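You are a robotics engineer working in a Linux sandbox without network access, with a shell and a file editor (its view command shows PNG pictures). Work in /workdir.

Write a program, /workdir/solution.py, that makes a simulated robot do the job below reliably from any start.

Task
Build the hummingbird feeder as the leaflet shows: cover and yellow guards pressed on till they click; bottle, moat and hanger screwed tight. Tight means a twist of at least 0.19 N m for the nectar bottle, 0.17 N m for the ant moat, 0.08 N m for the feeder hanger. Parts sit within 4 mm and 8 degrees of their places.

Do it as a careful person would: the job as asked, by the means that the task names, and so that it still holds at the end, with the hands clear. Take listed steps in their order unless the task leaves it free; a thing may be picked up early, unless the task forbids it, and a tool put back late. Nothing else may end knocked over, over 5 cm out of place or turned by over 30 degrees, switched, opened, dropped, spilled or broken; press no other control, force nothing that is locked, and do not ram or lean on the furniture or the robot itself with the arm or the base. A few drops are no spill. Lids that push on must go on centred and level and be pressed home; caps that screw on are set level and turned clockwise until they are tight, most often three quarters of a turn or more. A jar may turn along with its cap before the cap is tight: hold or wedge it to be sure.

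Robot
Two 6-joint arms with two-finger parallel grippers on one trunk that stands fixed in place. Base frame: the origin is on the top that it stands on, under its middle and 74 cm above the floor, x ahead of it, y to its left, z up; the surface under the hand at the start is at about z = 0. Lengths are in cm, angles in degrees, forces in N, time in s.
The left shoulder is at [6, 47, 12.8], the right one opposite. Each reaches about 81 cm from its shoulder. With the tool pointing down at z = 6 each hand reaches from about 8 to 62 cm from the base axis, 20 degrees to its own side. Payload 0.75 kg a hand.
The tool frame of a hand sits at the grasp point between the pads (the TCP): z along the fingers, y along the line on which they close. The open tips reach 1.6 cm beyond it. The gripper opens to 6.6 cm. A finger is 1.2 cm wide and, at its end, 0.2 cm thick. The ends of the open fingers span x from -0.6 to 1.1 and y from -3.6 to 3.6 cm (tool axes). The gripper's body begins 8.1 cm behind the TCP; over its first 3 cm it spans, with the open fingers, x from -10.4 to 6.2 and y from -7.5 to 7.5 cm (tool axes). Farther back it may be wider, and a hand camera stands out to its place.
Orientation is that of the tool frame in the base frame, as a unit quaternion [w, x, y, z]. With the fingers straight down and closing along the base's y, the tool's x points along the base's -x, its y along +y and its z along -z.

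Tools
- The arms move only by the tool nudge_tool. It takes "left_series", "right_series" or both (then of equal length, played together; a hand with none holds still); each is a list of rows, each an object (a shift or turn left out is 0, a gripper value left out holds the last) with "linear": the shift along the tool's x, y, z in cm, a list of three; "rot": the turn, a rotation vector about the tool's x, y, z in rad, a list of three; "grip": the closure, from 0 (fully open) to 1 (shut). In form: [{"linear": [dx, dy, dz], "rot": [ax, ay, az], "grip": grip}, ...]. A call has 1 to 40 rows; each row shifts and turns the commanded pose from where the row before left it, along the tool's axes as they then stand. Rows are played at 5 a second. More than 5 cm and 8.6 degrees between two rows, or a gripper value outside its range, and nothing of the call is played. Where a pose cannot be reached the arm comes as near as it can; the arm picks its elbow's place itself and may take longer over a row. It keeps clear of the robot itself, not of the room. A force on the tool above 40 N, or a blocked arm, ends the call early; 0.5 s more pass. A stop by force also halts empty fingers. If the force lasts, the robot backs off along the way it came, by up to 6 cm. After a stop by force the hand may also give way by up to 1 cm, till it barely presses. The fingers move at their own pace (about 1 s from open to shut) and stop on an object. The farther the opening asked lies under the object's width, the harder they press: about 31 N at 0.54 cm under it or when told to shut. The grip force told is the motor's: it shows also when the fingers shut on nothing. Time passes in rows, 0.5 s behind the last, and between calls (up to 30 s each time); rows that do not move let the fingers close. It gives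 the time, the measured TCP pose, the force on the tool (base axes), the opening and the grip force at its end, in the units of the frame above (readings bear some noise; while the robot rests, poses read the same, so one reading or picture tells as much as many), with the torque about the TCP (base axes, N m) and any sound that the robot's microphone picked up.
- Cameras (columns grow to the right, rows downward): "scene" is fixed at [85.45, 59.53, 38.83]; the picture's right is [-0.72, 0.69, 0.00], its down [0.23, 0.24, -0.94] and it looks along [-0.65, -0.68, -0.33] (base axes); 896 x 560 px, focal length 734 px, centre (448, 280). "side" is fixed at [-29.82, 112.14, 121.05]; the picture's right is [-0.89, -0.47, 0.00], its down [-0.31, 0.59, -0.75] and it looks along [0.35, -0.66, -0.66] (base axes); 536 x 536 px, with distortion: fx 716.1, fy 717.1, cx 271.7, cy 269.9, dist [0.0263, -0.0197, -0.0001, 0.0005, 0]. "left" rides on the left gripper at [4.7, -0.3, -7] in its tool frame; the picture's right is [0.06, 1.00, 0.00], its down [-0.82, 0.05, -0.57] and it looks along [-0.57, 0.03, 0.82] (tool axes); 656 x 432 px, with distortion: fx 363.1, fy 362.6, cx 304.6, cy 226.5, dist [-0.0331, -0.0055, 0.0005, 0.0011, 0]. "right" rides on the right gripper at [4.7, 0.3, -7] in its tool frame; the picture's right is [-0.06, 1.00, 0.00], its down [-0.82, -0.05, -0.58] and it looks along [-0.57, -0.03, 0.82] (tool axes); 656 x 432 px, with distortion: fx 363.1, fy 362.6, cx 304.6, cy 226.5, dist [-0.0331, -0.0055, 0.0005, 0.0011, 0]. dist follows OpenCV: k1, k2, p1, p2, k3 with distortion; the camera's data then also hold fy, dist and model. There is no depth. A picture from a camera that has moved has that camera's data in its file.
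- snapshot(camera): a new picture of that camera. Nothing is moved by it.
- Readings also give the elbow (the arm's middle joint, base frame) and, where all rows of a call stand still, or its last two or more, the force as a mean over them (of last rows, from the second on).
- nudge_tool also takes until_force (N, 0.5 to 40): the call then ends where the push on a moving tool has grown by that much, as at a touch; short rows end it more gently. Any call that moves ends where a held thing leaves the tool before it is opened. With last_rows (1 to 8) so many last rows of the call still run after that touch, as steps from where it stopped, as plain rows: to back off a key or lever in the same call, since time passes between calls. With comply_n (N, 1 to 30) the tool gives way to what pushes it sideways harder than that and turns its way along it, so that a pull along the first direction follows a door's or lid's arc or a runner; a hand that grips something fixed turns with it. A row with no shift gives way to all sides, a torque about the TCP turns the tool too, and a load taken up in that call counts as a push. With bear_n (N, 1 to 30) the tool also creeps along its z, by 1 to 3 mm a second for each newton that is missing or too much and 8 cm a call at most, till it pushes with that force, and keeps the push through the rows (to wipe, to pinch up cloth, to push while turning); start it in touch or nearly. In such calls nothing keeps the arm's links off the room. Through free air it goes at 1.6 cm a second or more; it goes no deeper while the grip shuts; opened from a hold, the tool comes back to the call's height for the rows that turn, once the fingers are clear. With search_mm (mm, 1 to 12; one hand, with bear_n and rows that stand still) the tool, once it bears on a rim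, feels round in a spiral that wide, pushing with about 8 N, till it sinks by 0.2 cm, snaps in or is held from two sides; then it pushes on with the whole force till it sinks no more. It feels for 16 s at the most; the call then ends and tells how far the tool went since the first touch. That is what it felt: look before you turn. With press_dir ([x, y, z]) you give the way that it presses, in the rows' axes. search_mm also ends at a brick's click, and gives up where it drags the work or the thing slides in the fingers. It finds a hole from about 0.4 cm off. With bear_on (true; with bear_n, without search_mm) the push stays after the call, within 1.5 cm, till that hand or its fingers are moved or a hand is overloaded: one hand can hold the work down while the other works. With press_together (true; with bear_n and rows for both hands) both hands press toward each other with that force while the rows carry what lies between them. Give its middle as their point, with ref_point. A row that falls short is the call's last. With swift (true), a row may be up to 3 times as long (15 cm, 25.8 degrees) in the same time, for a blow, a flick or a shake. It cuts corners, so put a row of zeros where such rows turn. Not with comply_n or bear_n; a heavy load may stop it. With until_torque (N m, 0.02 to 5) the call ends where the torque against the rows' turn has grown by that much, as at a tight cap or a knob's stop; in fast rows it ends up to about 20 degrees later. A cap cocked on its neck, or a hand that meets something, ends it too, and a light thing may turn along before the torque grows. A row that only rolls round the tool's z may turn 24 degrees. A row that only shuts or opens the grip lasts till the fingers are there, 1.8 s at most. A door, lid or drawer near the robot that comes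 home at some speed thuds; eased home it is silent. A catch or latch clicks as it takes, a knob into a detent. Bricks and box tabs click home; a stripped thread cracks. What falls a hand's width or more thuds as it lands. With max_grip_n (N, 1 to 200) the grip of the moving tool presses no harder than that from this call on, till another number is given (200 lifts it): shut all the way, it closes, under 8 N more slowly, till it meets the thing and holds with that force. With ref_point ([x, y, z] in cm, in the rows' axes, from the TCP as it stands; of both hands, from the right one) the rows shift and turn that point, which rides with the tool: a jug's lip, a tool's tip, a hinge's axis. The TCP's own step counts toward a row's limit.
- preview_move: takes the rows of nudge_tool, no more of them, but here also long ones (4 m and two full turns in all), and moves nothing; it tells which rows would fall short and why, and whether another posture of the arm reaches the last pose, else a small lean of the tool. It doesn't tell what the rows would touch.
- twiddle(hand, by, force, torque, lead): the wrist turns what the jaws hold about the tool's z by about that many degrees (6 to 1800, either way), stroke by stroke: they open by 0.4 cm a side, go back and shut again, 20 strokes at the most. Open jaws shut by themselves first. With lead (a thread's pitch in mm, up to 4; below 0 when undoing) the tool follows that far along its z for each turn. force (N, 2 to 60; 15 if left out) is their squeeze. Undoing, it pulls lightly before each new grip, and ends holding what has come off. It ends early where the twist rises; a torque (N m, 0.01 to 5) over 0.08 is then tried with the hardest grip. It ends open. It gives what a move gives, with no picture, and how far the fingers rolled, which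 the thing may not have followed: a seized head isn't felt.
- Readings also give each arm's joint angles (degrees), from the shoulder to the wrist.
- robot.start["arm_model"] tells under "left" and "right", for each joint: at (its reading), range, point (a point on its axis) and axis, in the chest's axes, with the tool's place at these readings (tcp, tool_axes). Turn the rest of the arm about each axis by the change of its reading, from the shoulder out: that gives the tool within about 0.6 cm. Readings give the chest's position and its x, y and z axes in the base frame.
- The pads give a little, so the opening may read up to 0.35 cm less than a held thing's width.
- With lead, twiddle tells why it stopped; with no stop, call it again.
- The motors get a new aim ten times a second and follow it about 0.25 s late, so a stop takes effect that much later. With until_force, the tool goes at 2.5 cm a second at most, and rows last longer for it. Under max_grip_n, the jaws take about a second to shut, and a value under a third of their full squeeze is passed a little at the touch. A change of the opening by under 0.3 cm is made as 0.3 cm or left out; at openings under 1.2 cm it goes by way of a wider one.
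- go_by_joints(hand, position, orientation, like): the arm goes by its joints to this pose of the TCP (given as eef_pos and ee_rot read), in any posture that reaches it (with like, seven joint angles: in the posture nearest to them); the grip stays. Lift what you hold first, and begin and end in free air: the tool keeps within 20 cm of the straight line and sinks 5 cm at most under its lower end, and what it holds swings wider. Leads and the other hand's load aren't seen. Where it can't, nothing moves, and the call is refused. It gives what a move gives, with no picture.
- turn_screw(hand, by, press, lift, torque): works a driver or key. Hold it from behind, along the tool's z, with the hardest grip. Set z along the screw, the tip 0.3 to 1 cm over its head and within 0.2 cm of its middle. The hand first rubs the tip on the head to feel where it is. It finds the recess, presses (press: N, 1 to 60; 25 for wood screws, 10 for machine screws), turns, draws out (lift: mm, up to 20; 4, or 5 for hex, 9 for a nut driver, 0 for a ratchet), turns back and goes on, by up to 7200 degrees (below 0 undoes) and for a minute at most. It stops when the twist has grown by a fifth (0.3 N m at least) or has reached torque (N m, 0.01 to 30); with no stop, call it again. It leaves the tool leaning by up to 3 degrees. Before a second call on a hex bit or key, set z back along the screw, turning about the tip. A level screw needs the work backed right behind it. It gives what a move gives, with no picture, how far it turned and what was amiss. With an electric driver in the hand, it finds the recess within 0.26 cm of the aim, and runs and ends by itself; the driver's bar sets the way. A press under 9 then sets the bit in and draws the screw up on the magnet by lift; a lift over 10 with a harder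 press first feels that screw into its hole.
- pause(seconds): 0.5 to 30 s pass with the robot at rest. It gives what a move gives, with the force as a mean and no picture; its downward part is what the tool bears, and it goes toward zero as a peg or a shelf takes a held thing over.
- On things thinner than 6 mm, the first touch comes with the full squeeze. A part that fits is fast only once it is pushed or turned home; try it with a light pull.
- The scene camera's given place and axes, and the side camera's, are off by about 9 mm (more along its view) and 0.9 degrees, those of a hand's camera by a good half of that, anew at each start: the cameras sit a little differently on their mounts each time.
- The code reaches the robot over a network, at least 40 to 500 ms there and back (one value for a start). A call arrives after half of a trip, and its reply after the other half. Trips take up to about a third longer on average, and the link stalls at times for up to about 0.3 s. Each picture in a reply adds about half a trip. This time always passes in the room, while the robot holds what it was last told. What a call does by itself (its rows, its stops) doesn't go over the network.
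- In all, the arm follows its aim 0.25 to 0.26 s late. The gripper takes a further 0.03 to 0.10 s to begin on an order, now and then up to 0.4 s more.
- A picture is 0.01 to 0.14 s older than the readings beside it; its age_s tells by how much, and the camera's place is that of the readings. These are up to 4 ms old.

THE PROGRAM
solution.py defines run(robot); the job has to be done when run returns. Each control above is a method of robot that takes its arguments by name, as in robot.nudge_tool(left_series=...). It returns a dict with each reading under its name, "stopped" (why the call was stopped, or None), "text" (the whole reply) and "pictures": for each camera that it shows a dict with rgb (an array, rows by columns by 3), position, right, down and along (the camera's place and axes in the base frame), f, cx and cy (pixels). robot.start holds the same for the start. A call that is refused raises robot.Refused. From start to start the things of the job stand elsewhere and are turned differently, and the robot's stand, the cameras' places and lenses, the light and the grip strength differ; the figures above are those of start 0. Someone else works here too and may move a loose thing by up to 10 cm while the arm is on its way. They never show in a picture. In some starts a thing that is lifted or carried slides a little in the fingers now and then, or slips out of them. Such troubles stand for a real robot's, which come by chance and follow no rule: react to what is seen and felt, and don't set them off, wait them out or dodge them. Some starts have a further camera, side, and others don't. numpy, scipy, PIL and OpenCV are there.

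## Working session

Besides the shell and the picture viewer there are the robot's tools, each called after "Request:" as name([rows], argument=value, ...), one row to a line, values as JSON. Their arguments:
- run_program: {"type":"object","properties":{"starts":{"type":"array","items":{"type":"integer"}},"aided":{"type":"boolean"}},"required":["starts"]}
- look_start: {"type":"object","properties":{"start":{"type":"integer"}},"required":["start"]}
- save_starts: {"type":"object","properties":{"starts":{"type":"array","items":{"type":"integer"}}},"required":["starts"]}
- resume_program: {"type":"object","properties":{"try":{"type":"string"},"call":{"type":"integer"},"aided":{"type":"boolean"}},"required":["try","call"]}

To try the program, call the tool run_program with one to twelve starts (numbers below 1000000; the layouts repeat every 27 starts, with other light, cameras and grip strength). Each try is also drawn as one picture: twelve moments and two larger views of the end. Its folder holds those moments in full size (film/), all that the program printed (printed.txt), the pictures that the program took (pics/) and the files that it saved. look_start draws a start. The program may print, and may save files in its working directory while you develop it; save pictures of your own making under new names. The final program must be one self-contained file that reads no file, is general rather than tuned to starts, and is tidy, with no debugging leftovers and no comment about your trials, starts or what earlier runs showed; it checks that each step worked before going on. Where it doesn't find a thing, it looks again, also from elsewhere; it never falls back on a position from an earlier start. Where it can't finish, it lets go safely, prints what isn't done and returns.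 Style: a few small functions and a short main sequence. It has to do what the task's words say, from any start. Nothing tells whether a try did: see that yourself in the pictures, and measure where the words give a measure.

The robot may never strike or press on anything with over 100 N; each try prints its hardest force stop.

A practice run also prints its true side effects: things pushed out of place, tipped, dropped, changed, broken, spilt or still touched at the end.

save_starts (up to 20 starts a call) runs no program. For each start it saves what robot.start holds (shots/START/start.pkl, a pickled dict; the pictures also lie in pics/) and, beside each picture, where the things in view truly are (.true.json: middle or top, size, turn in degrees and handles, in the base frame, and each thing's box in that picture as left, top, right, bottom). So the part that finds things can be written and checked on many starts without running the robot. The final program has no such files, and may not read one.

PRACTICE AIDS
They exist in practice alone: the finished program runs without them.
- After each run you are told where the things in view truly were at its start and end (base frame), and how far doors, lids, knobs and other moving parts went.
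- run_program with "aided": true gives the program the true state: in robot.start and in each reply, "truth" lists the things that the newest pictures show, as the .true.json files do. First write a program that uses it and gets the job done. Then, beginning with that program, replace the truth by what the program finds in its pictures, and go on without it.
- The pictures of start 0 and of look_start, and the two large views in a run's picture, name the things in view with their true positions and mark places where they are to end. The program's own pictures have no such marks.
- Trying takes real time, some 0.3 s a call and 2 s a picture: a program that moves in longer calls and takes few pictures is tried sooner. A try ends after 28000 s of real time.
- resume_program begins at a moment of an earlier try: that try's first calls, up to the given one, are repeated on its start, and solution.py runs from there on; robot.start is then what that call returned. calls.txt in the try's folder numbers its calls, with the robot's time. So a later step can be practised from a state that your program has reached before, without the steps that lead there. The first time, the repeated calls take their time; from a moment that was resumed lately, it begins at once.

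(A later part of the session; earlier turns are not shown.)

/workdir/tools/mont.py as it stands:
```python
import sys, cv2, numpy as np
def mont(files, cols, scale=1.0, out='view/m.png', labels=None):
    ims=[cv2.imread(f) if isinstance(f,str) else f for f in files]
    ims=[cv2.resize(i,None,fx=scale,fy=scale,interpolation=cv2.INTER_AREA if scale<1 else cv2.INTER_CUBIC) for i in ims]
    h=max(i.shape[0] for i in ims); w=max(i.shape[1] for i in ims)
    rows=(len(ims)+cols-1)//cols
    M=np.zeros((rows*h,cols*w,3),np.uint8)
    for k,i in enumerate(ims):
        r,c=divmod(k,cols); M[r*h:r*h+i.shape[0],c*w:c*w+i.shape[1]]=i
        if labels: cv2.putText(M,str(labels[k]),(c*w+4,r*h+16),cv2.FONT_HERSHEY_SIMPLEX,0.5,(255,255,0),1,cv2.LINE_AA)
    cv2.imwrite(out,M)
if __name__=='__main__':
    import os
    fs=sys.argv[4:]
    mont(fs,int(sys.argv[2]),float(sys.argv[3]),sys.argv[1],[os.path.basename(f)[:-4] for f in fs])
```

View /workdir/view/scenes0.png

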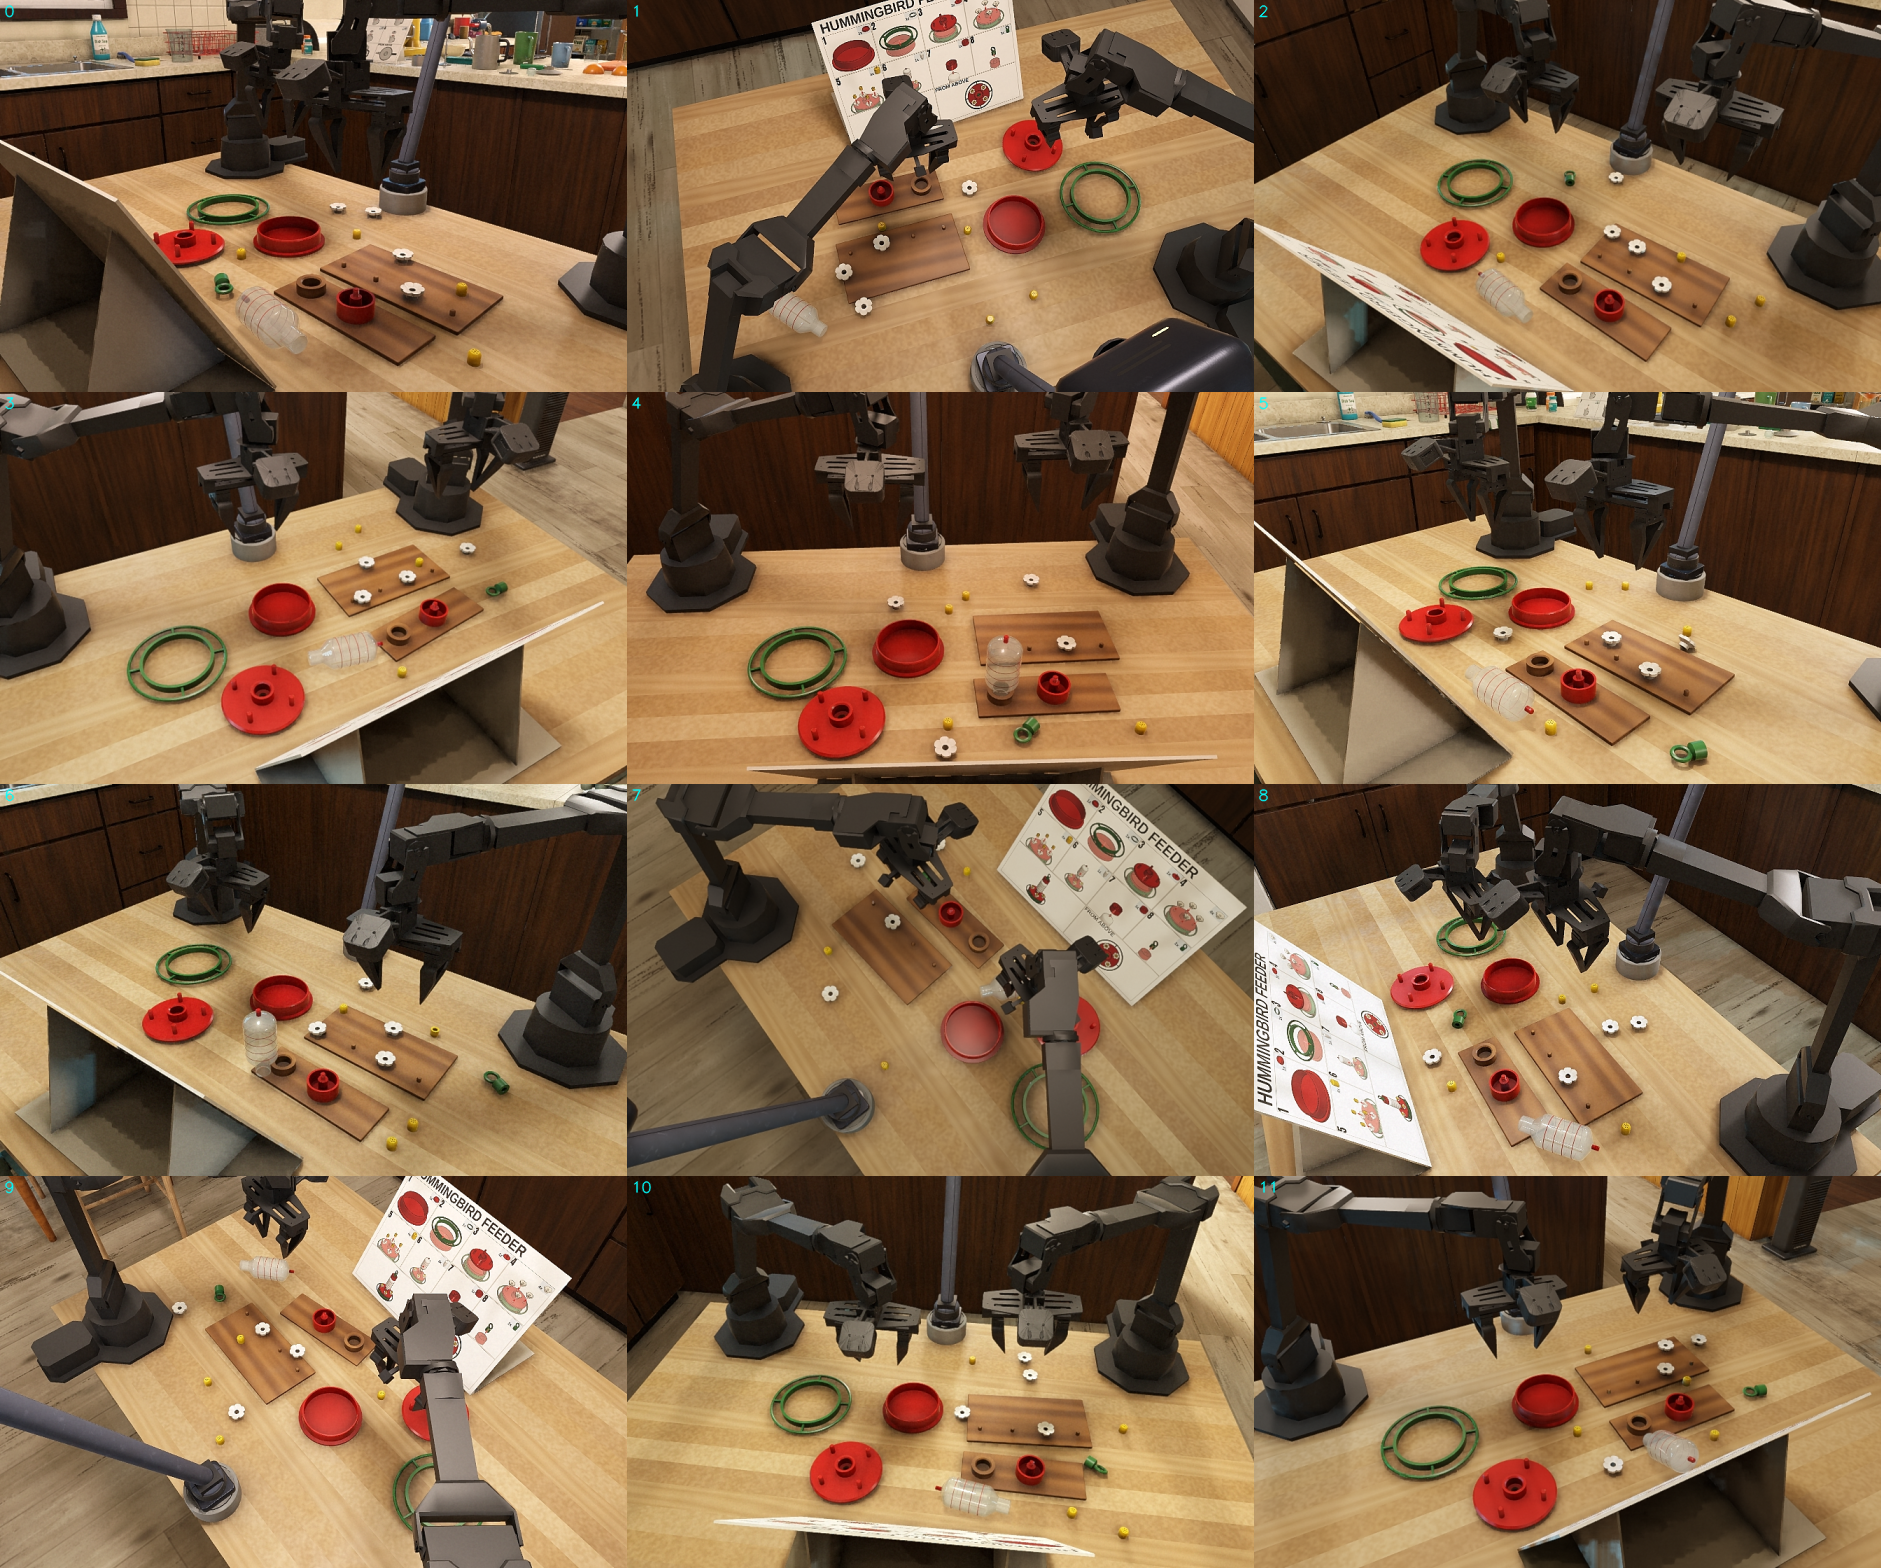

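View /workdir/view/side0.png

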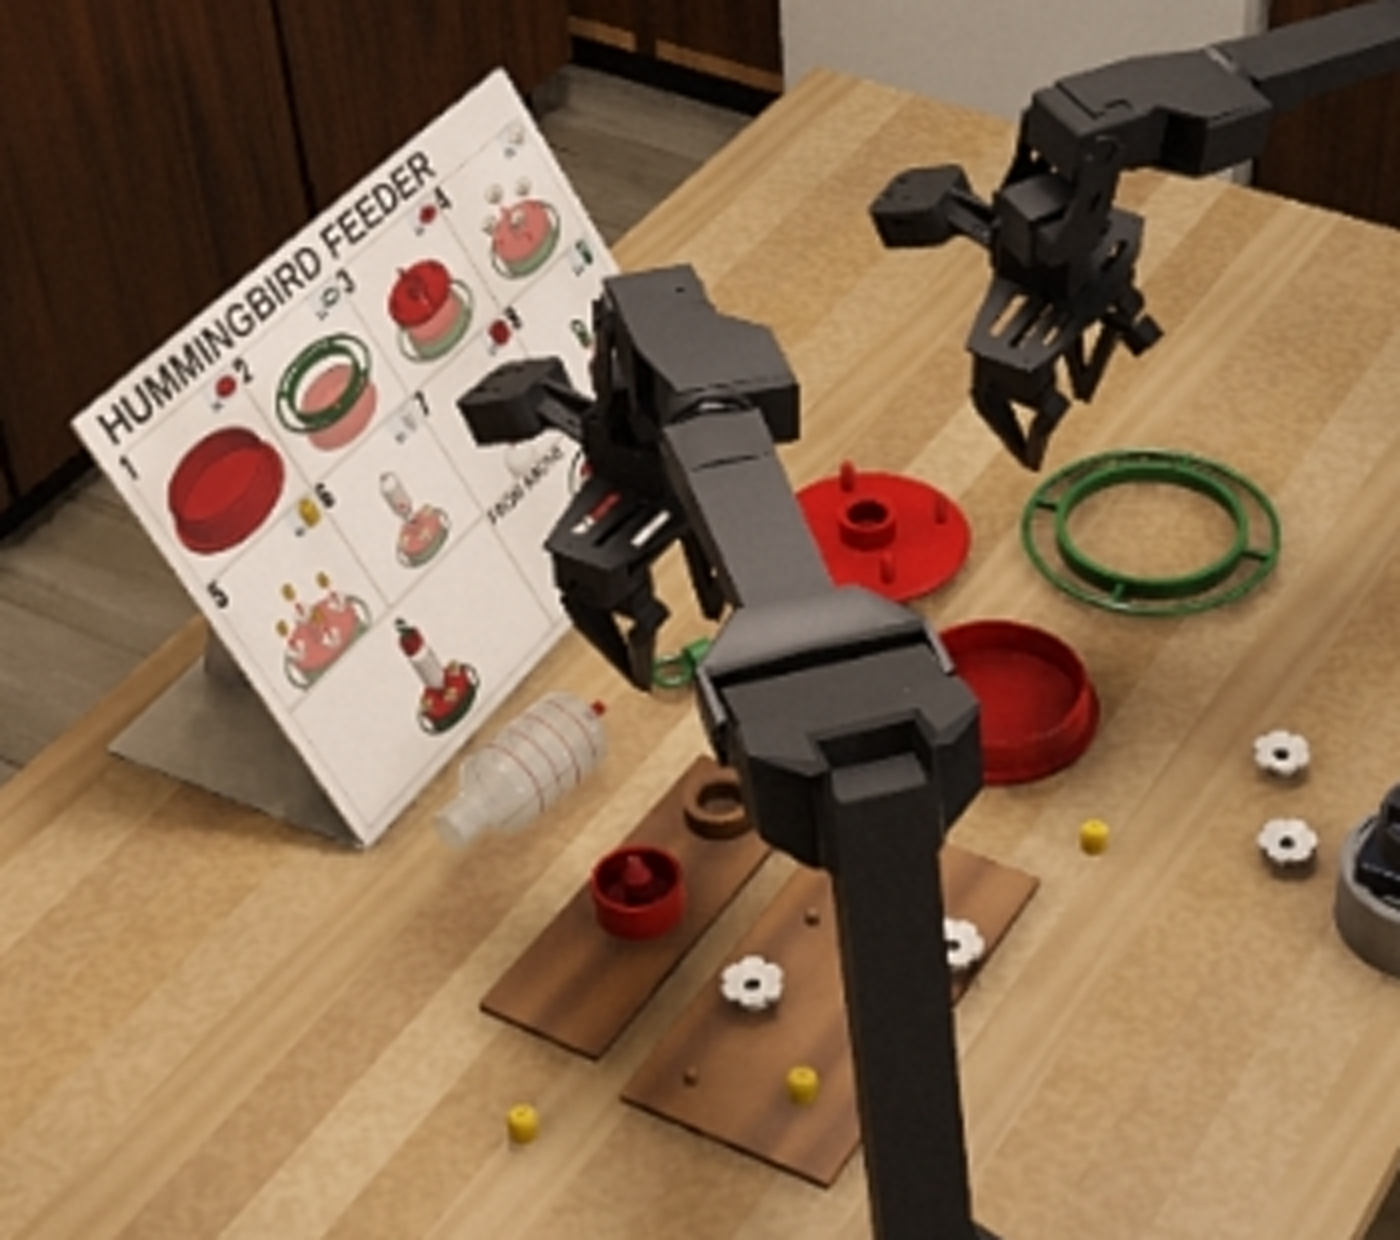

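```bash
cd /workdir; python3 - <<'EOF'
import json,glob,pickle
for s in range(29):
    T={}
    for f in glob.glob(f'shots/{s}/pics/*.true.json'):
        for t in json.load(open(f))['things']:
            T[(t['name'],tuple(t['centre']))]=t
    d=pickle.load(open(f'shots/{s}/start.pkl','rb'))
    print(s,list(d['pictures']),'sh',d['arm_model']['left']['point'][1],d['arm_model']['right']['point'][1],'L',d['left_eef_pos'],'R',d['right_eef_pos'])
    ab={'feeder basin':'bas','perch ring':'ring','plastic flower':'F','feeder cover':'cov','bee guard':'G','nectar bottle':'BOT','ant moat':'moat','feeder hanger':'HAN','bottle board':'bb','flower board':'fb'}
    out=[]
    for k in sorted(T):
        t=T[k]; n=ab.get(t['name'],t['name'])
        e=''
        if n in('F','G','moat'):
            if t['tilt']: e=f" T{t['tilt']}"
        else: e=f" y{t['yaw']:.0f}"+(f" T{t['tilt']}" if t['tilt'] else '')
        out.append(f"{n}({t['centre'][0]:.0f},{t['centre'][1]:.0f},{t['centre'][2]}){e}")
    print('   ',' '.join(out))
EOF
```

```text
0 ['scene', 'right', 'left', 'side'] sh [6.0, 47.0, 0.0] [6.0, -47.0, 0.0] L [37.31, 18.69, 20.95] R [27.53, -7.87, 20.9]
    moat(40,21,2.7) G(19,4,0.8) G(24,28,1.5) G(36,37,0.8) G(39,-4,0.8) bb(40,20,1.2) y-90 bas(30,-4,1.5) y-90 cov(44,-14,1.6) y-90 HAN(48,3,1.1) y153 T90 fb(27,21,0.8) y-89 BOT(50,16,2.7) y-98 T90 ring(28,-24,0.8) y-83 F(9,-1,0.8) F(12,-8,0.8) F(22,16,1.5) F(30,24,1.5)
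1 ['scene', 'right', 'left', 'side'] sh [6.0, 47.0, 0.0] [6.0, -47.0, 0.0] L [34.59, 6.28, 20.76] R [28.87, -20.49, 29.57]
    moat(42,12,2.7) G(10,-2,0.8) G(12,-12,0.8) G(29,-4,0.8) G(35,13,0.8) bb(42,10,1.2) y-91 bas(27,-13,1.5) y-91 cov(44,-24,1.6) y-90 HAN(48,22,1.1) y160 T90 fb(27,11,0.8) y-90 BOT(21,33,2.7) y42 T90 ring(28,-33,0.8) y-89 F(19,21,0.8) F(27,23,1.5) F(30,14,1.5) F(38,-7,0.8)
2 ['scene', 'right', 'left', 'side'] sh [6.0, 47.0, 0.0] [6.0, -47.0, 0.0] L [31.59, 27.55, 31.27] R [28.28, -4.8, 24.47]
    moat(40,19,2.7) G(22,24,1.5) G(23,40,0.8) G(30,37,0.8) G(42,-4,0.8) bb(40,18,1.2) y-93 bas(30,-4,1.5) y-90 cov(44,-14,1.6) y-90 HAN(14,-8,1.1) y-54 T90 fb(27,21,0.8) y-90 BOT(49,3,2.7) y81 T90 ring(28,-24,0.8) y-71 F(8,1,0.8) F(24,10,1.5) F(25,16,1.5) F(30,24,1.5)
3 ['scene', 'right', 'left', 'side'] sh [6.0, 47.0, 0.0] [6.0, -47.0, 0.0] L [33.63, 24.91, 26.67] R [27.32, -8.82, 25.68]
    moat(37,22,2.7) G(5,24,0.8) G(8,17,0.8) G(22,29,1.5) G(45,9,0.8) bb(37,21,1.2) y-81 bas(22,-3,1.5) y-71 cov(40,-14,1.6) y-90 HAN(36,38,1.1) y2 T90 fb(22,20,0.8) y-88 BOT(38,2,2.7) y-101 T90 ring(26,-24,0.8) y-98 F(18,19,1.5) F(22,42,0.8) F(25,24,1.5) F(27,12,1.5)
4 ['scene', 'right', 'left', 'side'] sh [6.0, 47.0, 0.0] [6.0, -47.0, 0.0] L [28.93, 20.45, 29.75] R [27.85, -7.12, 26.52]
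    moat(41,20,2.7) G(15,8,0.8) G(19,5,0.8) G(46,3,0.8) G(49,32,0.8) bb(41,19,1.2) y-90 bas(30,-4,1.5) y-90 cov(44,-14,1.6) y-90 HAN(49,14,1.1) y43 T90 fb(27,22,0.8) y-90 BOT(41,12,7.4) y-90 ring(31,-23,0.8) y-74 F(11,22,0.8) F(17,-6,0.8) F(31,25,1.5) F(51,2,0.8)
5 ['scene', 'right', 'left', 'side'] sh [6.0, 47.0, 0.0] [6.0, -47.0, 0.0] L [33.88, 9.69, 20.9] R [37.61, -17.8, 20.92]
    moat(41,9,2.7) G(7,-9,0.8) G(13,-15,0.8) G(14,11,0.8) G(49,12,0.8) bb(41,8,1.2) y-92 bas(28,-14,1.5) y-95 cov(44,-24,1.6) y-90 HAN(41,28,1.1) y59 T90 fb(27,11,0.8) y-90 BOT(51,3,2.7) y1 T90 ring(28,-33,0.8) y-86 F(19,13,1.1) T49 F(27,4,1.5) F(30,14,1.5) F(39,-12,0.8)
6 ['scene', 'right', 'left', 'side'] sh [6.0, 47.0, 0.0] [6.0, -47.0, 0.0] L [34.94, 27.4, 21.06] R [34.66, -5.31, 20.79]
    moat(42,20,2.7) G(18,27,0.8) T180 G(23,10,1.5) G(39,34,0.8) G(44,34,0.8) bb(42,18,1.2) y-91 bas(27,-2,1.5) y-97 cov(44,-14,1.6) y-90 HAN(23,41,1.1) y-31 T90 fb(27,21,0.8) y-90 BOT(45,9,7.4) y-153 ring(29,-27,0.8) y-82 F(12,9,0.8) F(22,21,1.5) F(30,24,1.5) F(31,10,1.5) T5
7 ['scene', 'right', 'left', 'side'] sh [6.0, 47.0, 0.0] [6.0, -47.0, 0.0] L [30.58, 17.83, 26.94] R [34.12, -8.27, 20.8]
    moat(41,20,2.7) G(10,2,0.8) G(15,30,0.8) G(41,-4,0.8) G(51,26,0.8) bb(41,18,1.2) y-85 bas(28,-3,1.5) y-94 cov(44,-14,1.6) y-90 HAN(43,29,1.8) y22 T90 fb(27,22,0.8) y-85 BOT(41,-1,2.7) y-115 T90 ring(32,-25,0.8) y-98 F(10,21,0.8) F(30,26,1.5) F(33,44,0.8) F(50,36,0.8)
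8 ['scene', 'right', 'left', 'side'] sh [6.0, 47.0, 0.0] [6.0, -47.0, 0.0] L [30.03, 18.79, 29.2] R [34.26, -7.54, 20.85]
    moat(41,15,2.7) G(13,2,0.8) G(21,1,0.8) G(28,33,0.8) G(49,9,0.8) bb(41,14,1.2) y-90 bas(28,-10,1.5) y-74 cov(44,-19,1.6) y-90 HAN(41,-6,1.1) y-33 T90 fb(27,16,0.8) y-90 BOT(38,29,2.7) y128 T90 ring(28,-31,0.8) y-106 F(11,15,0.8) F(17,13,0.8) F(30,19,1.5) F(50,2,0.8)
9 ['scene', 'right', 'left', 'side'] sh [6.0, 47.0, 0.0] [6.0, -47.0, 0.0] L [34.34, 23.86, 25.98] R [32.73, -12.94, 20.93]
    moat(42,18,2.7) G(7,9,0.8) G(12,22,0.8) G(24,26,1.5) G(39,-4,0.8) bb(42,17,1.2) y-80 bas(27,-1,1.5) y-90 cov(44,-14,1.6) y-90 HAN(28,40,1.1) y-29 T90 fb(26,22,0.8) y-92 BOT(41,39,2.7) y-50 T90 ring(32,-27,0.8) y-99 F(13,12,0.8) F(18,43,0.8) F(29,25,1.5) F(32,15,1.5)
10 ['scene', 'right', 'left', 'side'] sh [6.0, 47.0, 0.0] [6.0, -47.0, 0.0] L [31.41, 16.17, 23.78] R [34.15, -8.33, 20.79]
    moat(41,20,2.7) G(10,7,0.8) G(28,40,0.8) G(48,28,0.8) G(51,36,0.8) bb(41,19,1.2) y-90 bas(27,-4,1.5) y-87 cov(44,-14,1.6) y-90 HAN(38,33,1.1) y143 T90 fb(27,20,0.8) y-87 BOT(48,10,2.7) y-10 T90 ring(29,-26,0.8) y-86 F(8,20,0.8) F(14,21,0.8) F(28,6,0.8) F(30,24,1.5)
11 ['scene', 'right', 'left', 'side'] sh [6.0, 47.0, 0.0] [6.0, -47.0, 0.0] L [33.2, 11.8, 20.9] R [32.64, -13.04, 20.93]
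    moat(41,15,2.7) G(17,9,0.8) G(34,22,0.8) G(37,-4,0.8) G(49,18,0.8) bb(41,14,1.2) y-90 bas(28,-6,1.5) y-92 cov(44,-19,1.6) y-90 HAN(43,32,1.1) y-15 T90 fb(27,16,0.8) y-90 BOT(50,6,4.6) y-101 T59 ring(27,-29,0.8) y-101 F(24,24,1.5) F(25,32,0.8) F(30,19,1.5) F(47,-2,0.8)
12 ['scene', 'right', 'left', 'side'] sh [6.0, 47.0, 0.0] [6.0, -47.0, 0.0] L [34.59, 23.45, 23.26] R [33.98, -8.72, 20.84]
    moat(40,19,2.7) G(25,5,0.8) G(39,2,0.8) G(47,8,0.8) G(49,28,0.8) bb(40,18,1.2) y-92 bas(28,-6,1.5) y-85 cov(44,-14,1.6) y-90 HAN(50,21,1.1) y-48 T90 fb(27,21,0.8) y-90 BOT(10,10,2.7) y-7 T90 ring(31,-27,0.8) y-91 F(22,41,0.8) F(30,24,1.5) F(31,5,0.8) F(43,36,0.8)
13 ['scene', 'right', 'left', 'side'] sh [6.0, 47.0, 0.0] [6.0, -47.0, 0.0] L [29.42, 19.73, 26.93] R [33.55, -10.36, 20.84]
    moat(41,20,2.7) G(17,14,0.8) G(22,28,1.5) G(25,41,0.8) G(26,16,1.5) bb(41,19,1.2) y-90 bas(28,-5,1.5) y-89 cov(44,-14,1.6) y-90 HAN(50,25,1.1) y176 T90 fb(27,21,0.8) y-90 BOT(13,-4,2.7) y112 T90 ring(31,-26,0.8) y-103 F(28,30,1.5) F(30,24,1.5) F(38,39,0.8) F(40,-3,0.8)
14 ['scene', 'right', 'left', 'side'] sh [6.0, 47.0, 0.0] [6.0, -47.0, 0.0] L [37.92, 17.39, 20.87] R [33.15, -11.83, 20.91]
    moat(40,10,2.7) G(16,20,0.8) G(19,-2,0.8) T90 G(44,26,0.8) G(49,18,0.8) bb(40,9,1.2) y-89 bas(30,-14,1.5) y-90 cov(44,-24,1.6) y-90 HAN(41,-10,1.1) y54 T90 fb(27,11,0.8) y-90 BOT(31,35,2.7) y-142 T90 ring(28,-36,0.8) y-118 F(8,4,0.8) F(14,-17,0.8) F(30,14,1.5) F(49,6,0.8)
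15 ['scene', 'right', 'left', 'side'] sh [6.0, 47.0, 0.0] [6.0, -47.0, 0.0] L [29.97, 18.76, 24.77] R [34.55, -6.18, 20.83]
    moat(40,21,2.7) G(4,6,0.8) G(20,36,0.8) G(29,10,1.5) G(52,35,0.8) bb(40,20,1.2) y-92 bas(28,-5,1.5) y-78 cov(44,-14,1.6) y-90 HAN(18,41,1.1) y175 T90 fb(27,21,0.8) y-90 BOT(39,12,7.4) y-92 ring(30,-26,0.8) y-95 F(15,8,0.8) F(23,29,1.5) F(30,24,1.5) F(50,8,0.8)
16 ['scene', 'right', 'left', 'side'] sh [6.0, 47.0, 0.0] [6.0, -47.0, 0.0] L [30.21, 18.32, 23.76] R [34.4, -7.36, 23.14]
    moat(41,20,2.7) G(3,11,0.8) G(19,-7,0.8) G(50,22,0.8) G(51,28,0.8) bb(41,19,1.2) y-90 bas(29,-4,1.5) y-90 cov(44,-14,1.6) y-90 HAN(45,37,1.1) y-145 T90 fb(27,21,0.8) y-98 BOT(52,5,2.7) y-42 T90 ring(30,-27,0.8) y-96 F(9,-4,0.8) F(19,42,0.8) F(26,40,0.8) F(31,24,1.5)
17 ['scene', 'right', 'left', 'side'] sh [6.0, 47.0, 0.0] [6.0, -47.0, 0.0] L [31.08, 16.87, 24.86] R [33.29, -11.23, 20.84]
    moat(35,16,2.7) G(7,4,0.8) G(20,31,0.8) G(38,33,0.8) G(50,20,0.8) bb(35,15,1.2) y-92 bas(22,-10,1.5) y-91 cov(40,-19,1.6) y-90 HAN(34,-8,1.1) y124 T90 fb(22,15,0.8) y-87 BOT(45,5,2.7) y-12 T90 ring(24,-31,0.8) y-102 F(22,1,0.8) F(25,19,1.5) F(27,37,0.8) F(38,-3,0.8)
18 ['scene', 'right', 'left', 'side'] sh [6.0, 47.0, 0.0] [6.0, -47.0, 0.0] L [30.55, 17.88, 24.04] R [38.06, -16.95, 20.93]
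    moat(31,15,2.7) G(7,5,0.8) G(18,8,1.5) G(25,33,0.8) G(44,28,0.8) bird feeder leaflet(54,1,13.3) y-91 bb(31,14,1.2) y-90 bas(19,-8,1.5) y-95 cov(34,-19,1.6) y-90 HAN(40,-6,1.1) y-24 T90 BOT(38,8,2.7) y89 T90 ring(19,-29,0.8) y-123 F(7,32,0.8) F(19,39,0.8) F(20,19,1.5) F(32,-2,0.8)
19 ['scene', 'right', 'left', 'side'] sh [6.0, 47.0, 0.0] [6.0, -47.0, 0.0] L [32.72, 38.33, 30.85] R [28.58, -1.68, 20.75]
    moat(41,24,2.7) G(18,24,0.8) G(23,-9,0.8) G(40,44,0.8) G(51,32,0.8) bb(41,23,1.2) y-93 bas(29,3,1.5) y-86 cov(44,-9,1.6) y-90 HAN(30,44,1.1) y130 T90 fb(28,26,0.8) y-91 BOT(45,8,3.0) y-10 T84 ring(32,-22,0.8) y-97 F(7,17,0.8) F(17,10,0.8) F(26,22,1.5) F(31,29,1.5)
20 ['scene', 'right', 'left', 'side'] sh [6.0, 47.0, 0.0] [6.0, -47.0, 0.0] L [29.61, 19.47, 28.5] R [35.01, -2.56, 20.74]
    moat(40,22,2.7) G(8,20,0.8) G(21,26,1.5) G(31,10,1.5) G(49,18,0.8) bb(41,21,1.2) y-87 bas(29,-5,1.5) y-90 cov(44,-14,1.6) y-90 HAN(40,4,1.1) y155 T90 fb(27,21,0.8) y-90 BOT(41,13,7.4) y-87 ring(30,-23,0.8) y-77 F(3,9,0.8) F(13,7,0.8) F(14,-10,0.8) F(30,24,1.5)
21 ['scene', 'right', 'left', 'side'] sh [6.0, 47.0, 0.0] [6.0, -47.0, 0.0] L [32.12, 14.77, 24.96] R [34.31, -7.44, 20.81]
    moat(29,13,2.7) G(16,26,1.5) G(20,16,1.5) G(38,21,0.8) G(38,11,0.8) bird feeder leaflet(54,-1,13.3) y-89 bb(29,12,1.2) y-97 bas(20,-8,1.5) y-90 cov(34,-19,1.6) y-90 HAN(38,5,1.1) y-141 T90 BOT(31,33,2.7) y-136 T90 ring(19,-30,0.8) y-81 F(9,31,0.8) F(14,9,1.5) F(18,20,1.5) F(18,38,0.8)
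22 ['scene', 'right', 'left', 'side'] sh [6.0, 47.0, 0.0] [6.0, -47.0, 0.0] L [34.72, 6.02, 20.78] R [35.6, -21.85, 21.0]
    moat(43,10,2.7) G(8,-6,0.8) G(16,-20,0.8) G(23,0,1.5) G(31,22,1.5) bb(43,9,1.2) y-91 bas(28,-14,1.5) y-95 cov(44,-24,1.6) y-90 HAN(9,-1,1.1) y-104 T90 fb(27,11,0.8) y-90 BOT(44,-7,2.7) y155 T90 ring(29,-35,0.8) y-117 F(18,30,0.8) F(30,2,1.5) T5 F(30,14,1.5) F(39,25,0.8)
23 ['scene', 'right', 'left', 'side'] sh [6.0, 47.0, 0.0] [6.0, -47.0, 0.0] L [31.69, 15.74, 27.44] R [33.22, -11.43, 20.85]
    moat(41,20,2.7) G(8,7,0.8) G(18,4,0.8) G(34,16,0.8) G(50,22,0.8) bb(41,19,1.2) y-90 bas(28,-5,1.5) y-91 cov(44,-14,1.6) y-90 HAN(21,42,1.1) y9 T90 fb(27,21,0.8) y-90 BOT(52,7,2.7) y-34 T90 ring(27,-26,0.8) y-109 F(25,25,1.5) F(28,9,1.5) F(30,24,1.5) F(41,2,0.8)
24 ['scene', 'right', 'left', 'side'] sh [6.0, 47.0, 0.0] [6.0, -47.0, 0.0] L [33.78, 10.53, 25.34] R [39.38, -28.42, 23.32]
    moat(41,10,2.7) G(10,7,0.8) G(16,8,0.8) G(16,-19,0.8) G(20,33,0.8) bb(41,9,1.2) y-90 bas(28,-15,1.5) y-87 cov(44,-24,1.6) y-90 HAN(53,24,1.1) y-63 T90 fb(27,11,0.8) y-90 BOT(40,19,3.4) y39 T90 ring(32,-34,0.8) y-87 F(30,14,1.5) F(32,21,1.5) F(36,32,0.8) F(46,-8,0.8)
25 ['scene', 'right', 'left', 'side'] sh [6.0, 47.0, 0.0] [6.0, -47.0, 0.0] L [32.81, 13.19, 25.86] R [32.17, -14.42, 24.21]
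    moat(42,17,2.7) G(13,33,0.8) G(34,9,0.8) G(35,1,0.8) G(53,23,0.8) bb(42,16,1.2) y-90 bas(30,-8,1.5) y-90 cov(44,-19,1.6) y-90 HAN(48,-4,1.1) y-151 T90 fb(27,16,0.8) y-90 BOT(52,9,2.7) y39 T90 ring(32,-28,0.8) y-80 F(12,14,0.8) F(17,16,0.8) F(19,-12,0.8) F(30,19,1.5)
26 ['scene', 'right', 'left', 'side'] sh [6.0, 47.0, 0.0] [6.0, -47.0, 0.0] L [33.66, 10.52, 20.88] R [31.12, -16.83, 27.2]
    moat(40,10,2.7) G(16,-2,0.8) G(28,3,1.5) G(39,-12,0.8) G(48,22,0.8) bb(40,9,1.2) y-91 bas(27,-14,1.5) y-97 cov(44,-24,1.9) y-90 T3 HAN(54,21,1.1) y171 T90 fb(27,11,0.8) y-90 BOT(38,23,2.7) y123 T89 ring(32,-32,0.8) y-95 F(11,26,0.8) F(21,33,0.8) F(30,14,1.5) F(50,-12,0.8)
27 ['scene', 'right', 'left', 'side'] sh [6.0, 47.0, 0.0] [6.0, -47.0, 0.0] L [36.34, 20.51, 20.96] R [34.24, -7.51, 20.85]
    moat(40,21,2.7) G(19,4,0.8) G(24,28,1.5) G(36,37,0.8) G(39,-4,0.8) bb(40,20,1.2) y-90 bas(30,-4,1.5) y-90 cov(44,-14,1.6) y-90 HAN(48,3,1.1) y153 T90 fb(27,21,0.8) y-89 BOT(50,16,2.7) y-98 T90 ring(28,-24,0.8) y-83 F(9,-1,0.8) F(12,-8,0.8) F(22,16,1.5) F(30,24,1.5)
28 ['scene', 'right', 'left', 'side'] sh [6.0, 47.0, 0.0] [6.0, -47.0, 0.0] L [28.49, 4.18, 25.68] R [30.21, -18.35, 28.61]
    moat(42,12,2.7) G(10,-2,0.8) G(12,-12,0.8) G(29,-4,0.8) G(35,13,0.8) bb(42,10,1.2) y-91 bas(27,-13,1.5) y-91 cov(44,-24,1.6) y-90 HAN(48,22,1.1) y160 T90 fb(27,11,0.8) y-90 BOT(21,33,2.7) y42 T90 ring(28,-33,0.8) y-89 F(19,21,0.8) F(27,23,1.5) F(30,14,1.5) F(38,-7,0.8)
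```

Request:
look_start(start=7)

```text
time_s: 0.0
left_eef_pos: [30.58, 17.83, 26.94]
left_ee_rot: [-0.007, 0.002, 1.0, 0.008]
left_ft_force: [-1.3, 0.6, -0.5]
left_moment: [0.02, -0.01, 0.02]
left_finger_gap: 6.61
left_gripper_force: 0.1
left_joint angles: [49.9, 5.8, 0.0, 75.0, 0.0, 100.5, 49.6]
left_elbow: [11.81, 40.19, 42.11]
right_eef_pos: [34.12, -8.27, 20.8]
right_ee_rot: [-0.007, -0.004, 1.0, -0.01]
right_ft_force: [0.2, -0.6, -0.5]
right_moment: [-0.01, -0.01, -0.01]
right_finger_gap: 6.61
right_gripper_force: 0.0
right_joint angles: [54.0, 26.1, 0.0, 56.9, 0.0, 98.4, 53.5]
right_elbow: [16.9, -32.0, 37.11]
chest position: [0.01, -0.0, 12.81]
chest axes: [[1.0, 0.0, 0.0], [0.0, 1.0, 0.0], [0.0, 0.0, 1.0]]
pictures: runs/003_start7/pics/000_scene.png, runs/003_start7/pics/000_right.png, runs/003_start7/pics/000_left.png, runs/003_start7/pics/000_side.png
```

```bash
cd /workdir; python3 - <<'EOF'
import sys; sys.path.insert(0,'tools')
from mont import mont
mont([f'shots/{i}/pics/000_scene.png' for i in range(12,27)],4,0.55,'view/scenes1.png',list(range(12,27)))
EOF
```

```text
(no output)
```

View /workdir/view/scenes1.png

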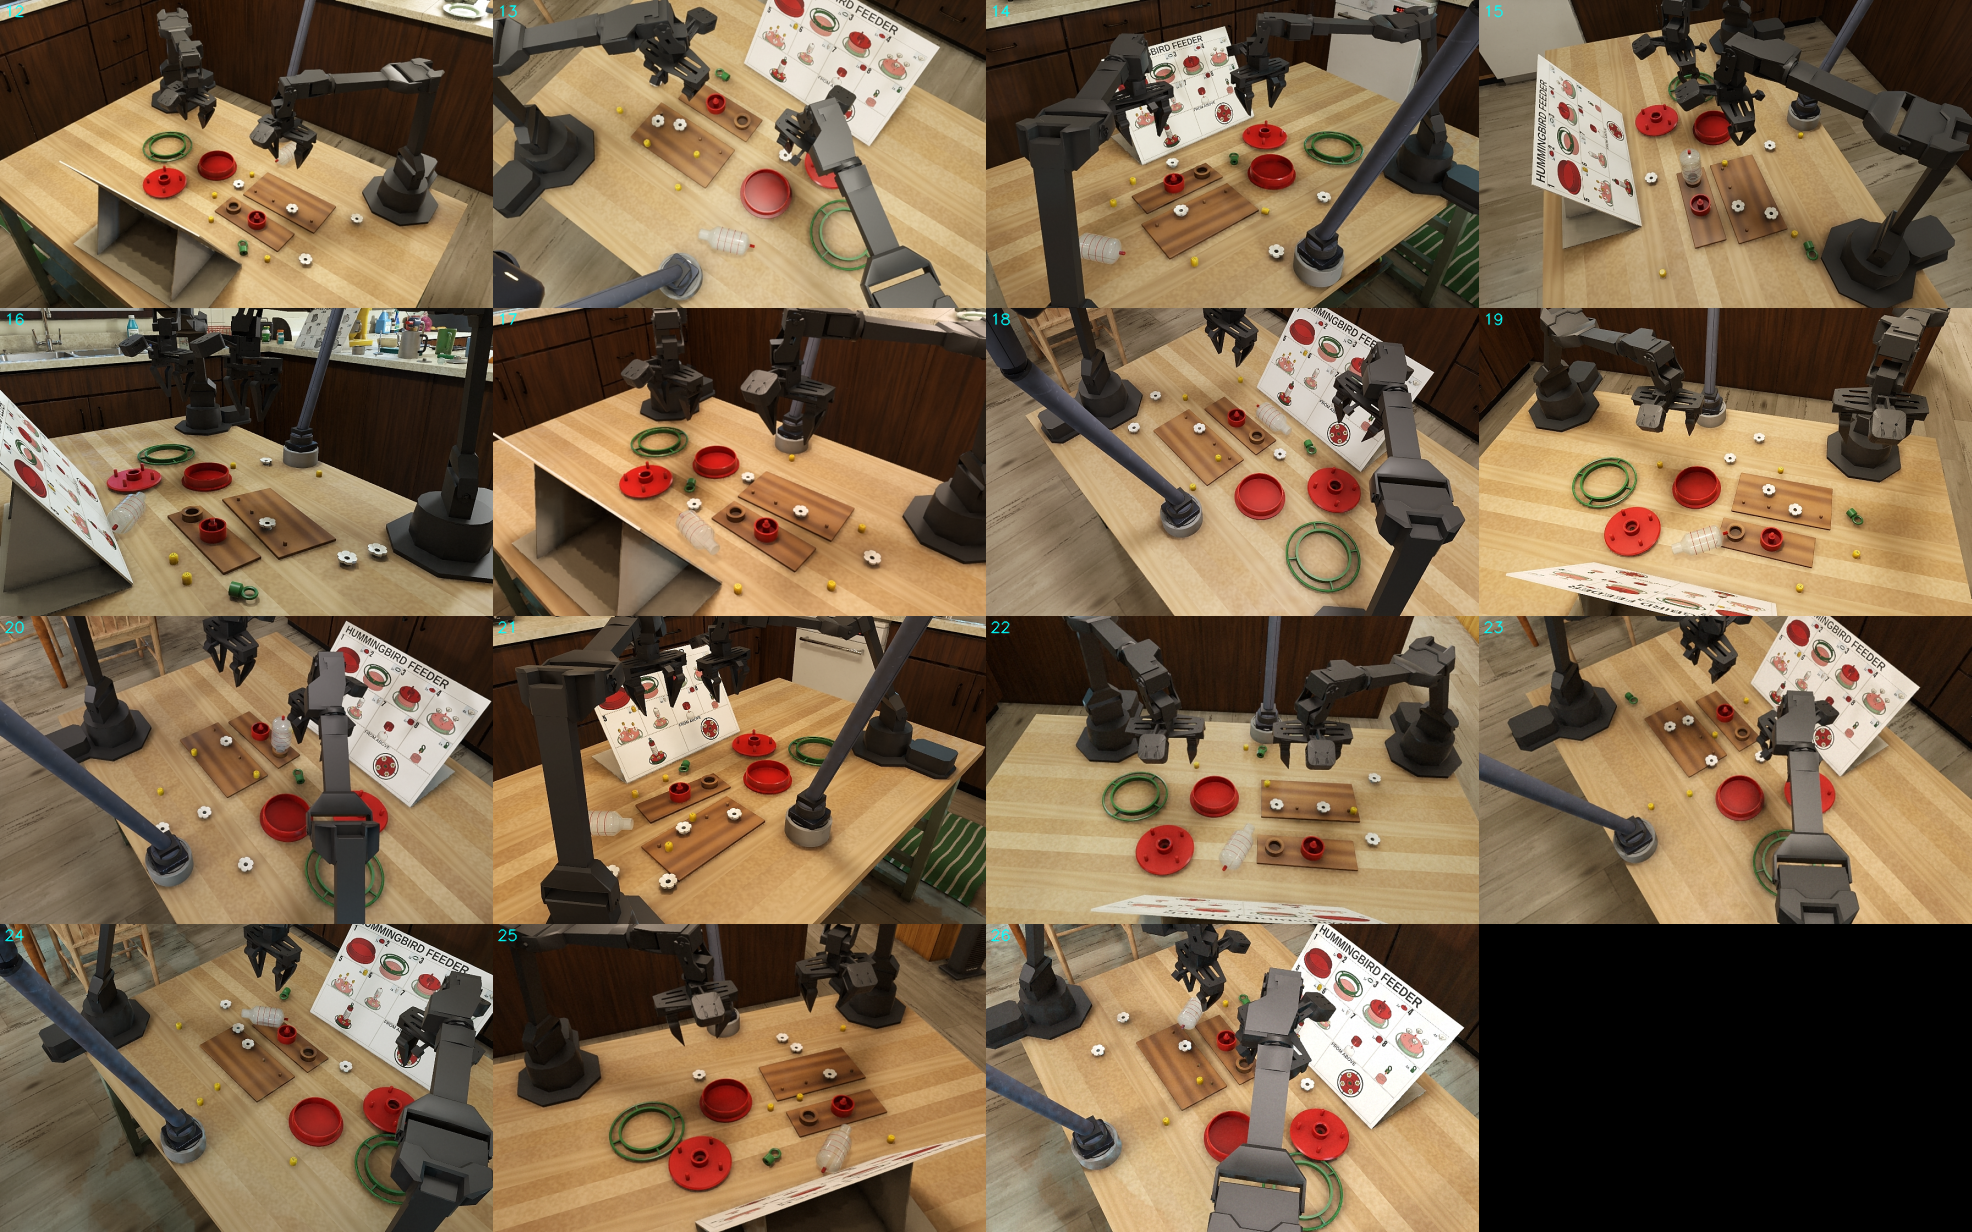

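```bash
cd /workdir; cat > solution.py <<'EOF'
import numpy as np, time, os
from scipy.spatial.transform import Rotation as Rot

def q2R(q): return Rot.from_quat([q[1],q[2],q[3],q[0]]).as_matrix()
def R2q(R):
    q=Rot.from_matrix(R).as_quat(); return [float(q[3]),float(q[0]),float(q[1]),float(q[2])]
DOWN=np.diag([-1.,1,-1])
def rz(a): return Rot.from_euler('z',a,degrees=True).as_matrix()
def ry(a): return Rot.from_euler('y',a,degrees=True).as_matrix()
def rows(p0,R0,p1,R1,step=3.0,ang=8.0):
    rv=Rot.from_matrix(R0.T@R1).as_rotvec()
    n=int(max(1,np.ceil(np.linalg.norm(p1-p0)/step),np.ceil(np.degrees(np.linalg.norm(rv))/ang)))
    out=[];R=R0
    for i in range(n):
        out.append({'linear':(R.T@(p1-p0)/n).tolist(),'rot':(rv/n).tolist()})
        R=R@Rot.from_rotvec(rv/n).as_matrix()
    return out
def run(robot):
    s=robot.start
    print(os.getcwd(), os.path.exists('/workdir/tools/mont.py'))
    print({k:v for k,v in s.items() if k=='truth'})
    st={h:(np.array(s[h+'_eef_pos']),q2R(s[h+'_ee_rot'])) for h in('left','right')}
    def go(h,p,R,pic=True):
        t=time.time()
        r=robot.nudge_tool(**{h+'_series':rows(*st[h],np.array(p,float),R)})
        st[h]=(np.array(p,float),R)
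        print(h,p,'->',r[h+'_eef_pos'],np.degrees(Rot.from_matrix(q2R(r[h+'_ee_rot'])@R.T).as_rotvec()).round(2),r[h+'_ft_force'],r['stopped'],list(r.get('pictures',{})),r['time_s'],round(time.time()-t,2))
        if pic and h not in r.get('pictures',{}):
            t=time.time(); r2=robot.snapshot(camera=h); print('snap',round(time.time()-t,2),list(r2))
        return r
    r=go('left',[37,19,21],DOWN); print(r['text']); print(list(r))
    go('left',[42,12,22],ry(-20)@DOWN)
    go('left',[45,14,19],ry(-20)@DOWN)
    go('left',[45,0,19],ry(-20)@DOWN) if False else None
    go('left',[45,25,15],DOWN)
    go('right',[45,0,19],ry(-20)@DOWN)
    go('right',[45,-8,19],ry(-20)@DOWN)
    go('right',[45,0,12],ry(-20)@DOWN)
    go('right',[40,-14,10],DOWN)
    go('right',[40,-14,6],DOWN)
    go('right',[28,-24,9],DOWN)
    go('right',[26,-4,10],DOWN)
    go('right',[36,-4,6],DOWN)
    go('right',[36,-4.5,3],DOWN)
    go('right',[45,2.8,5],DOWN)
    go('right',[35,-15,15],DOWN)
    go('left',[44,16,9],DOWN)
    go('left',[37,21,8],DOWN)
    go('left',[28,24,5],DOWN)
    go('left',[28,24,15],DOWN)
    r=robot.pause(seconds=1); print(r['text'])
    r=robot.preview_move(left_series=[{'linear':[60,0,0]}]); print(r)
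EOF
```

```text
(no output)
```

Request:
run_program(starts=[0], aided=true)

```text
start 0: the program ran to its end; ended at 39 s after 40 calls; force stops 0; side effects: none; picture: runs/004_start0/film.png
truly, at the start (base frame, cm): feeder basin middle [29.5, -3.5, 1.5], turned -90.0 degrees; perch ring middle [28.4, -23.7, 0.8], turned -83.0 degrees; plastic flower middle [8.8, -0.9, 0.8], turned -61.0 degrees; plastic flower middle [30.2, 23.9, 1.5], turned -89.0 degrees; plastic flower middle [21.9, 16.1, 1.5], turned 48.0 degrees; plastic flower middle [12.1, -7.6, 0.8], turned 31.0 degrees; feeder cover middle [44.5, -14.0, 1.6], turned -90.0 degrees; bee guard middle [36.4, 37.3, 0.8], turned 127.0 degrees; bee guard middle [24.3, 28.4, 1.5], turned -4.0 degrees; bee guard middle [19.1, 3.7, 0.8], turned 107.0 degrees; bee guard middle [39.4, -4.5, 0.8], turned -81.0 degrees; nectar bottle middle [50.5, 16.2, 2.7], turned -98.0 degrees; ant moat middle [39.5, 21.2, 2.7], turned -90.0 degrees; feeder hanger middle [48.3, 2.8, 1.1], turned 153.0 degrees; bottle board middle [39.5, 20.0, 1.2], turned -90.0 degrees; flower board middle [26.7, 20.6, 0.8], turned -89.0 degrees
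truly, at the end (base frame, cm): feeder basin middle [35.2, 1.0, 1.5], turned -83.0 degrees; perch ring middle [28.4, -23.7, 0.8], turned -83.0 degrees; plastic flower middle [8.8, -0.9, 0.8], turned -61.0 degrees; plastic flower middle [30.2, 23.9, 1.5], turned -89.0 degrees; plastic flower middle [21.9, 16.1, 1.5], turned 48.0 degrees; plastic flower middle [12.1, -7.6, 0.8], turned 31.0 degrees; feeder cover middle [44.5, -14.0, 1.6], turned -90.0 degrees; bee guard middle [36.4, 37.3, 0.8], turned 127.0 degrees; bee guard middle [24.3, 28.4, 1.5], turned -4.0 degrees; bee guard middle [19.1, 3.7, 0.8], turned 107.0 degrees; bee guard middle [39.7, -4.6, 0.8], turned -98.0 degrees; nectar bottle middle [50.5, 16.2, 2.7], turned -98.0 degrees; ant moat middle [39.5, 21.2, 2.7], turned -90.0 degrees; feeder hanger middle [48.3, 2.8, 1.1], turned 153.0 degrees; flower board middle [26.7, 20.6, 0.8], turned -89.0 degrees; bottle board middle [39.5, 20.0, 1.2], turned -90.0 degrees
inger_gap: 6.59
right_gripper_force: 0.1
right_joint angles: [49.2, 8.1, 0.0, 93.6, 3.0, 81.0, 48.5]
right_elbow: [12.6, -39.3, 41.7]
chest position: [0.0, -0.0, 12.8]
chest axes: [[1.0, 0.0, 0.0], [0.0, 1.0, 0.0], [0.0, 0.0, 1.0]]
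{'stopped': None, 'text': 'every row is in reach', 'every row is in reach': '', 'truth': [{'name': 'feeder basin', 'centre': [35.2, 1.0, 1.5], 'size': [13.0, 13.0, 3.0], 'yaw': -83.0, 'tilt': 0, 'foot_top_z': [0.0, 3.0]}, {'name': 'perch ring', 'centre': [28.4, -23.7, 0.8], 'size': [17.2, 17.2, 1.5], 'yaw': -83.0, 'tilt': 0, 'foot_top_z': [0.0, 1.5], 'handles': [[33.2, -27.4, 1.0]]}, {'name': 'plastic flower', 'centre': [8.8, -0.9, 0.8], 'size': [3.4, 2.9, 1.5], 'yaw': -61.0, 'tilt': 0, 'foot_top_z': [0.0, 1.5]}, {'name': 'plastic flower', 'centre': [30.2, 23.9, 1.5], 'size': [3.4, 2.9, 1.5], 'yaw': -89.0, 'tilt': 0, 'foot_top_z': [0.7, 2.2]}, {'name': 'plastic flower', 'centre': [21.9, 16.1, 1.5], 'size': [3.4, 2.9, 1.5], 'yaw': 48.0, 'tilt': 0, 'foot_top_z': [0.7, 2.2]}, {'name': 'plastic flower', 'centre': [12.1, -7.6, 0.8], 'size': [3.4, 2.9, 1.5], 'yaw': 31.0, 'tilt': 0, 'foot_top_z': [0.0, 1.5]}, {'name': 'feeder cover', 'centre': [44.5, -14.0, 1.6], 'size': [13.6, 13.6, 3.2], 'yaw': -90.0, 'tilt': 0, 'foot_top_z': [0.0, 3.2], 'handles': [[44.5, -14.0, 2.2]]}, {'name': 'bee guard', 'centre': [36.4, 37.3, 0.8], 'size': [1.6, 1.6, 1.6], 'yaw': 127.0, 'tilt': 0, 'foot_top_z': [0.0, 1.6]}, {'name': 'bee guard', 'centre': [24.3, 28.4, 1.5], 'size': [1.6, 1.6, 1.6], 'yaw': -4.0, 'tilt': 0, 'foot_top_z': [0.7, 2.3]}, {'name': 'bee guard', 'centre': [19.1, 3.7, 0.8], 'size': [1.6, 1.6, 1.6], 'yaw': 107.0, 'tilt': 0, 'foot_top_z': [0.0, 1.6]}, {'name': 'bee guard', 'centre': [39.7, -4.6, 0.8], 'size': [1.6, 1.6, 1.6], 'yaw': -98.0, 'tilt': 0, 'foot_top_z': [0.0, 1.6]}, {'name': 'nectar bottle', 'centre': [50.5, 16.2, 2.7], 'size': [5.4, 5.4, 13.4], 'yaw': -98.0, 'tilt': 90, 'foot_top_z': [0.0, 5.4]}, {'name': 'ant moat', 'centre': [39.5, 21.2, 2.7], 'size': [5.2, 5.2, 4.0],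 'yaw': -90.0, 'tilt': 0, 'foot_top_z': [0.7, 4.7]}, {'name': 'feeder hanger', 'centre': [48.3, 2.8, 1.1], 'size': [2.8, 2.2, 4.4], 'yaw': 153.0, 'tilt': 90, 'foot_top_z': [0.0, 2.2]}, {'name': 'flower board', 'centre': [26.7, 20.6, 0.8], 'size': [25.0, 13.0, 1.5], 'yaw': -89.0, 'tilt': 0, 'foot_top_z': [0.0, 1.5]}, {'name': 'bottle board', 'centre': [39.5, 20.0, 1.2], 'size': [23.0, 8.0, 2.3], 'yaw': -90.0, 'tilt': 0, 'foot_top_z': [0.0, 2.3]}], 'pictures': {}}
```

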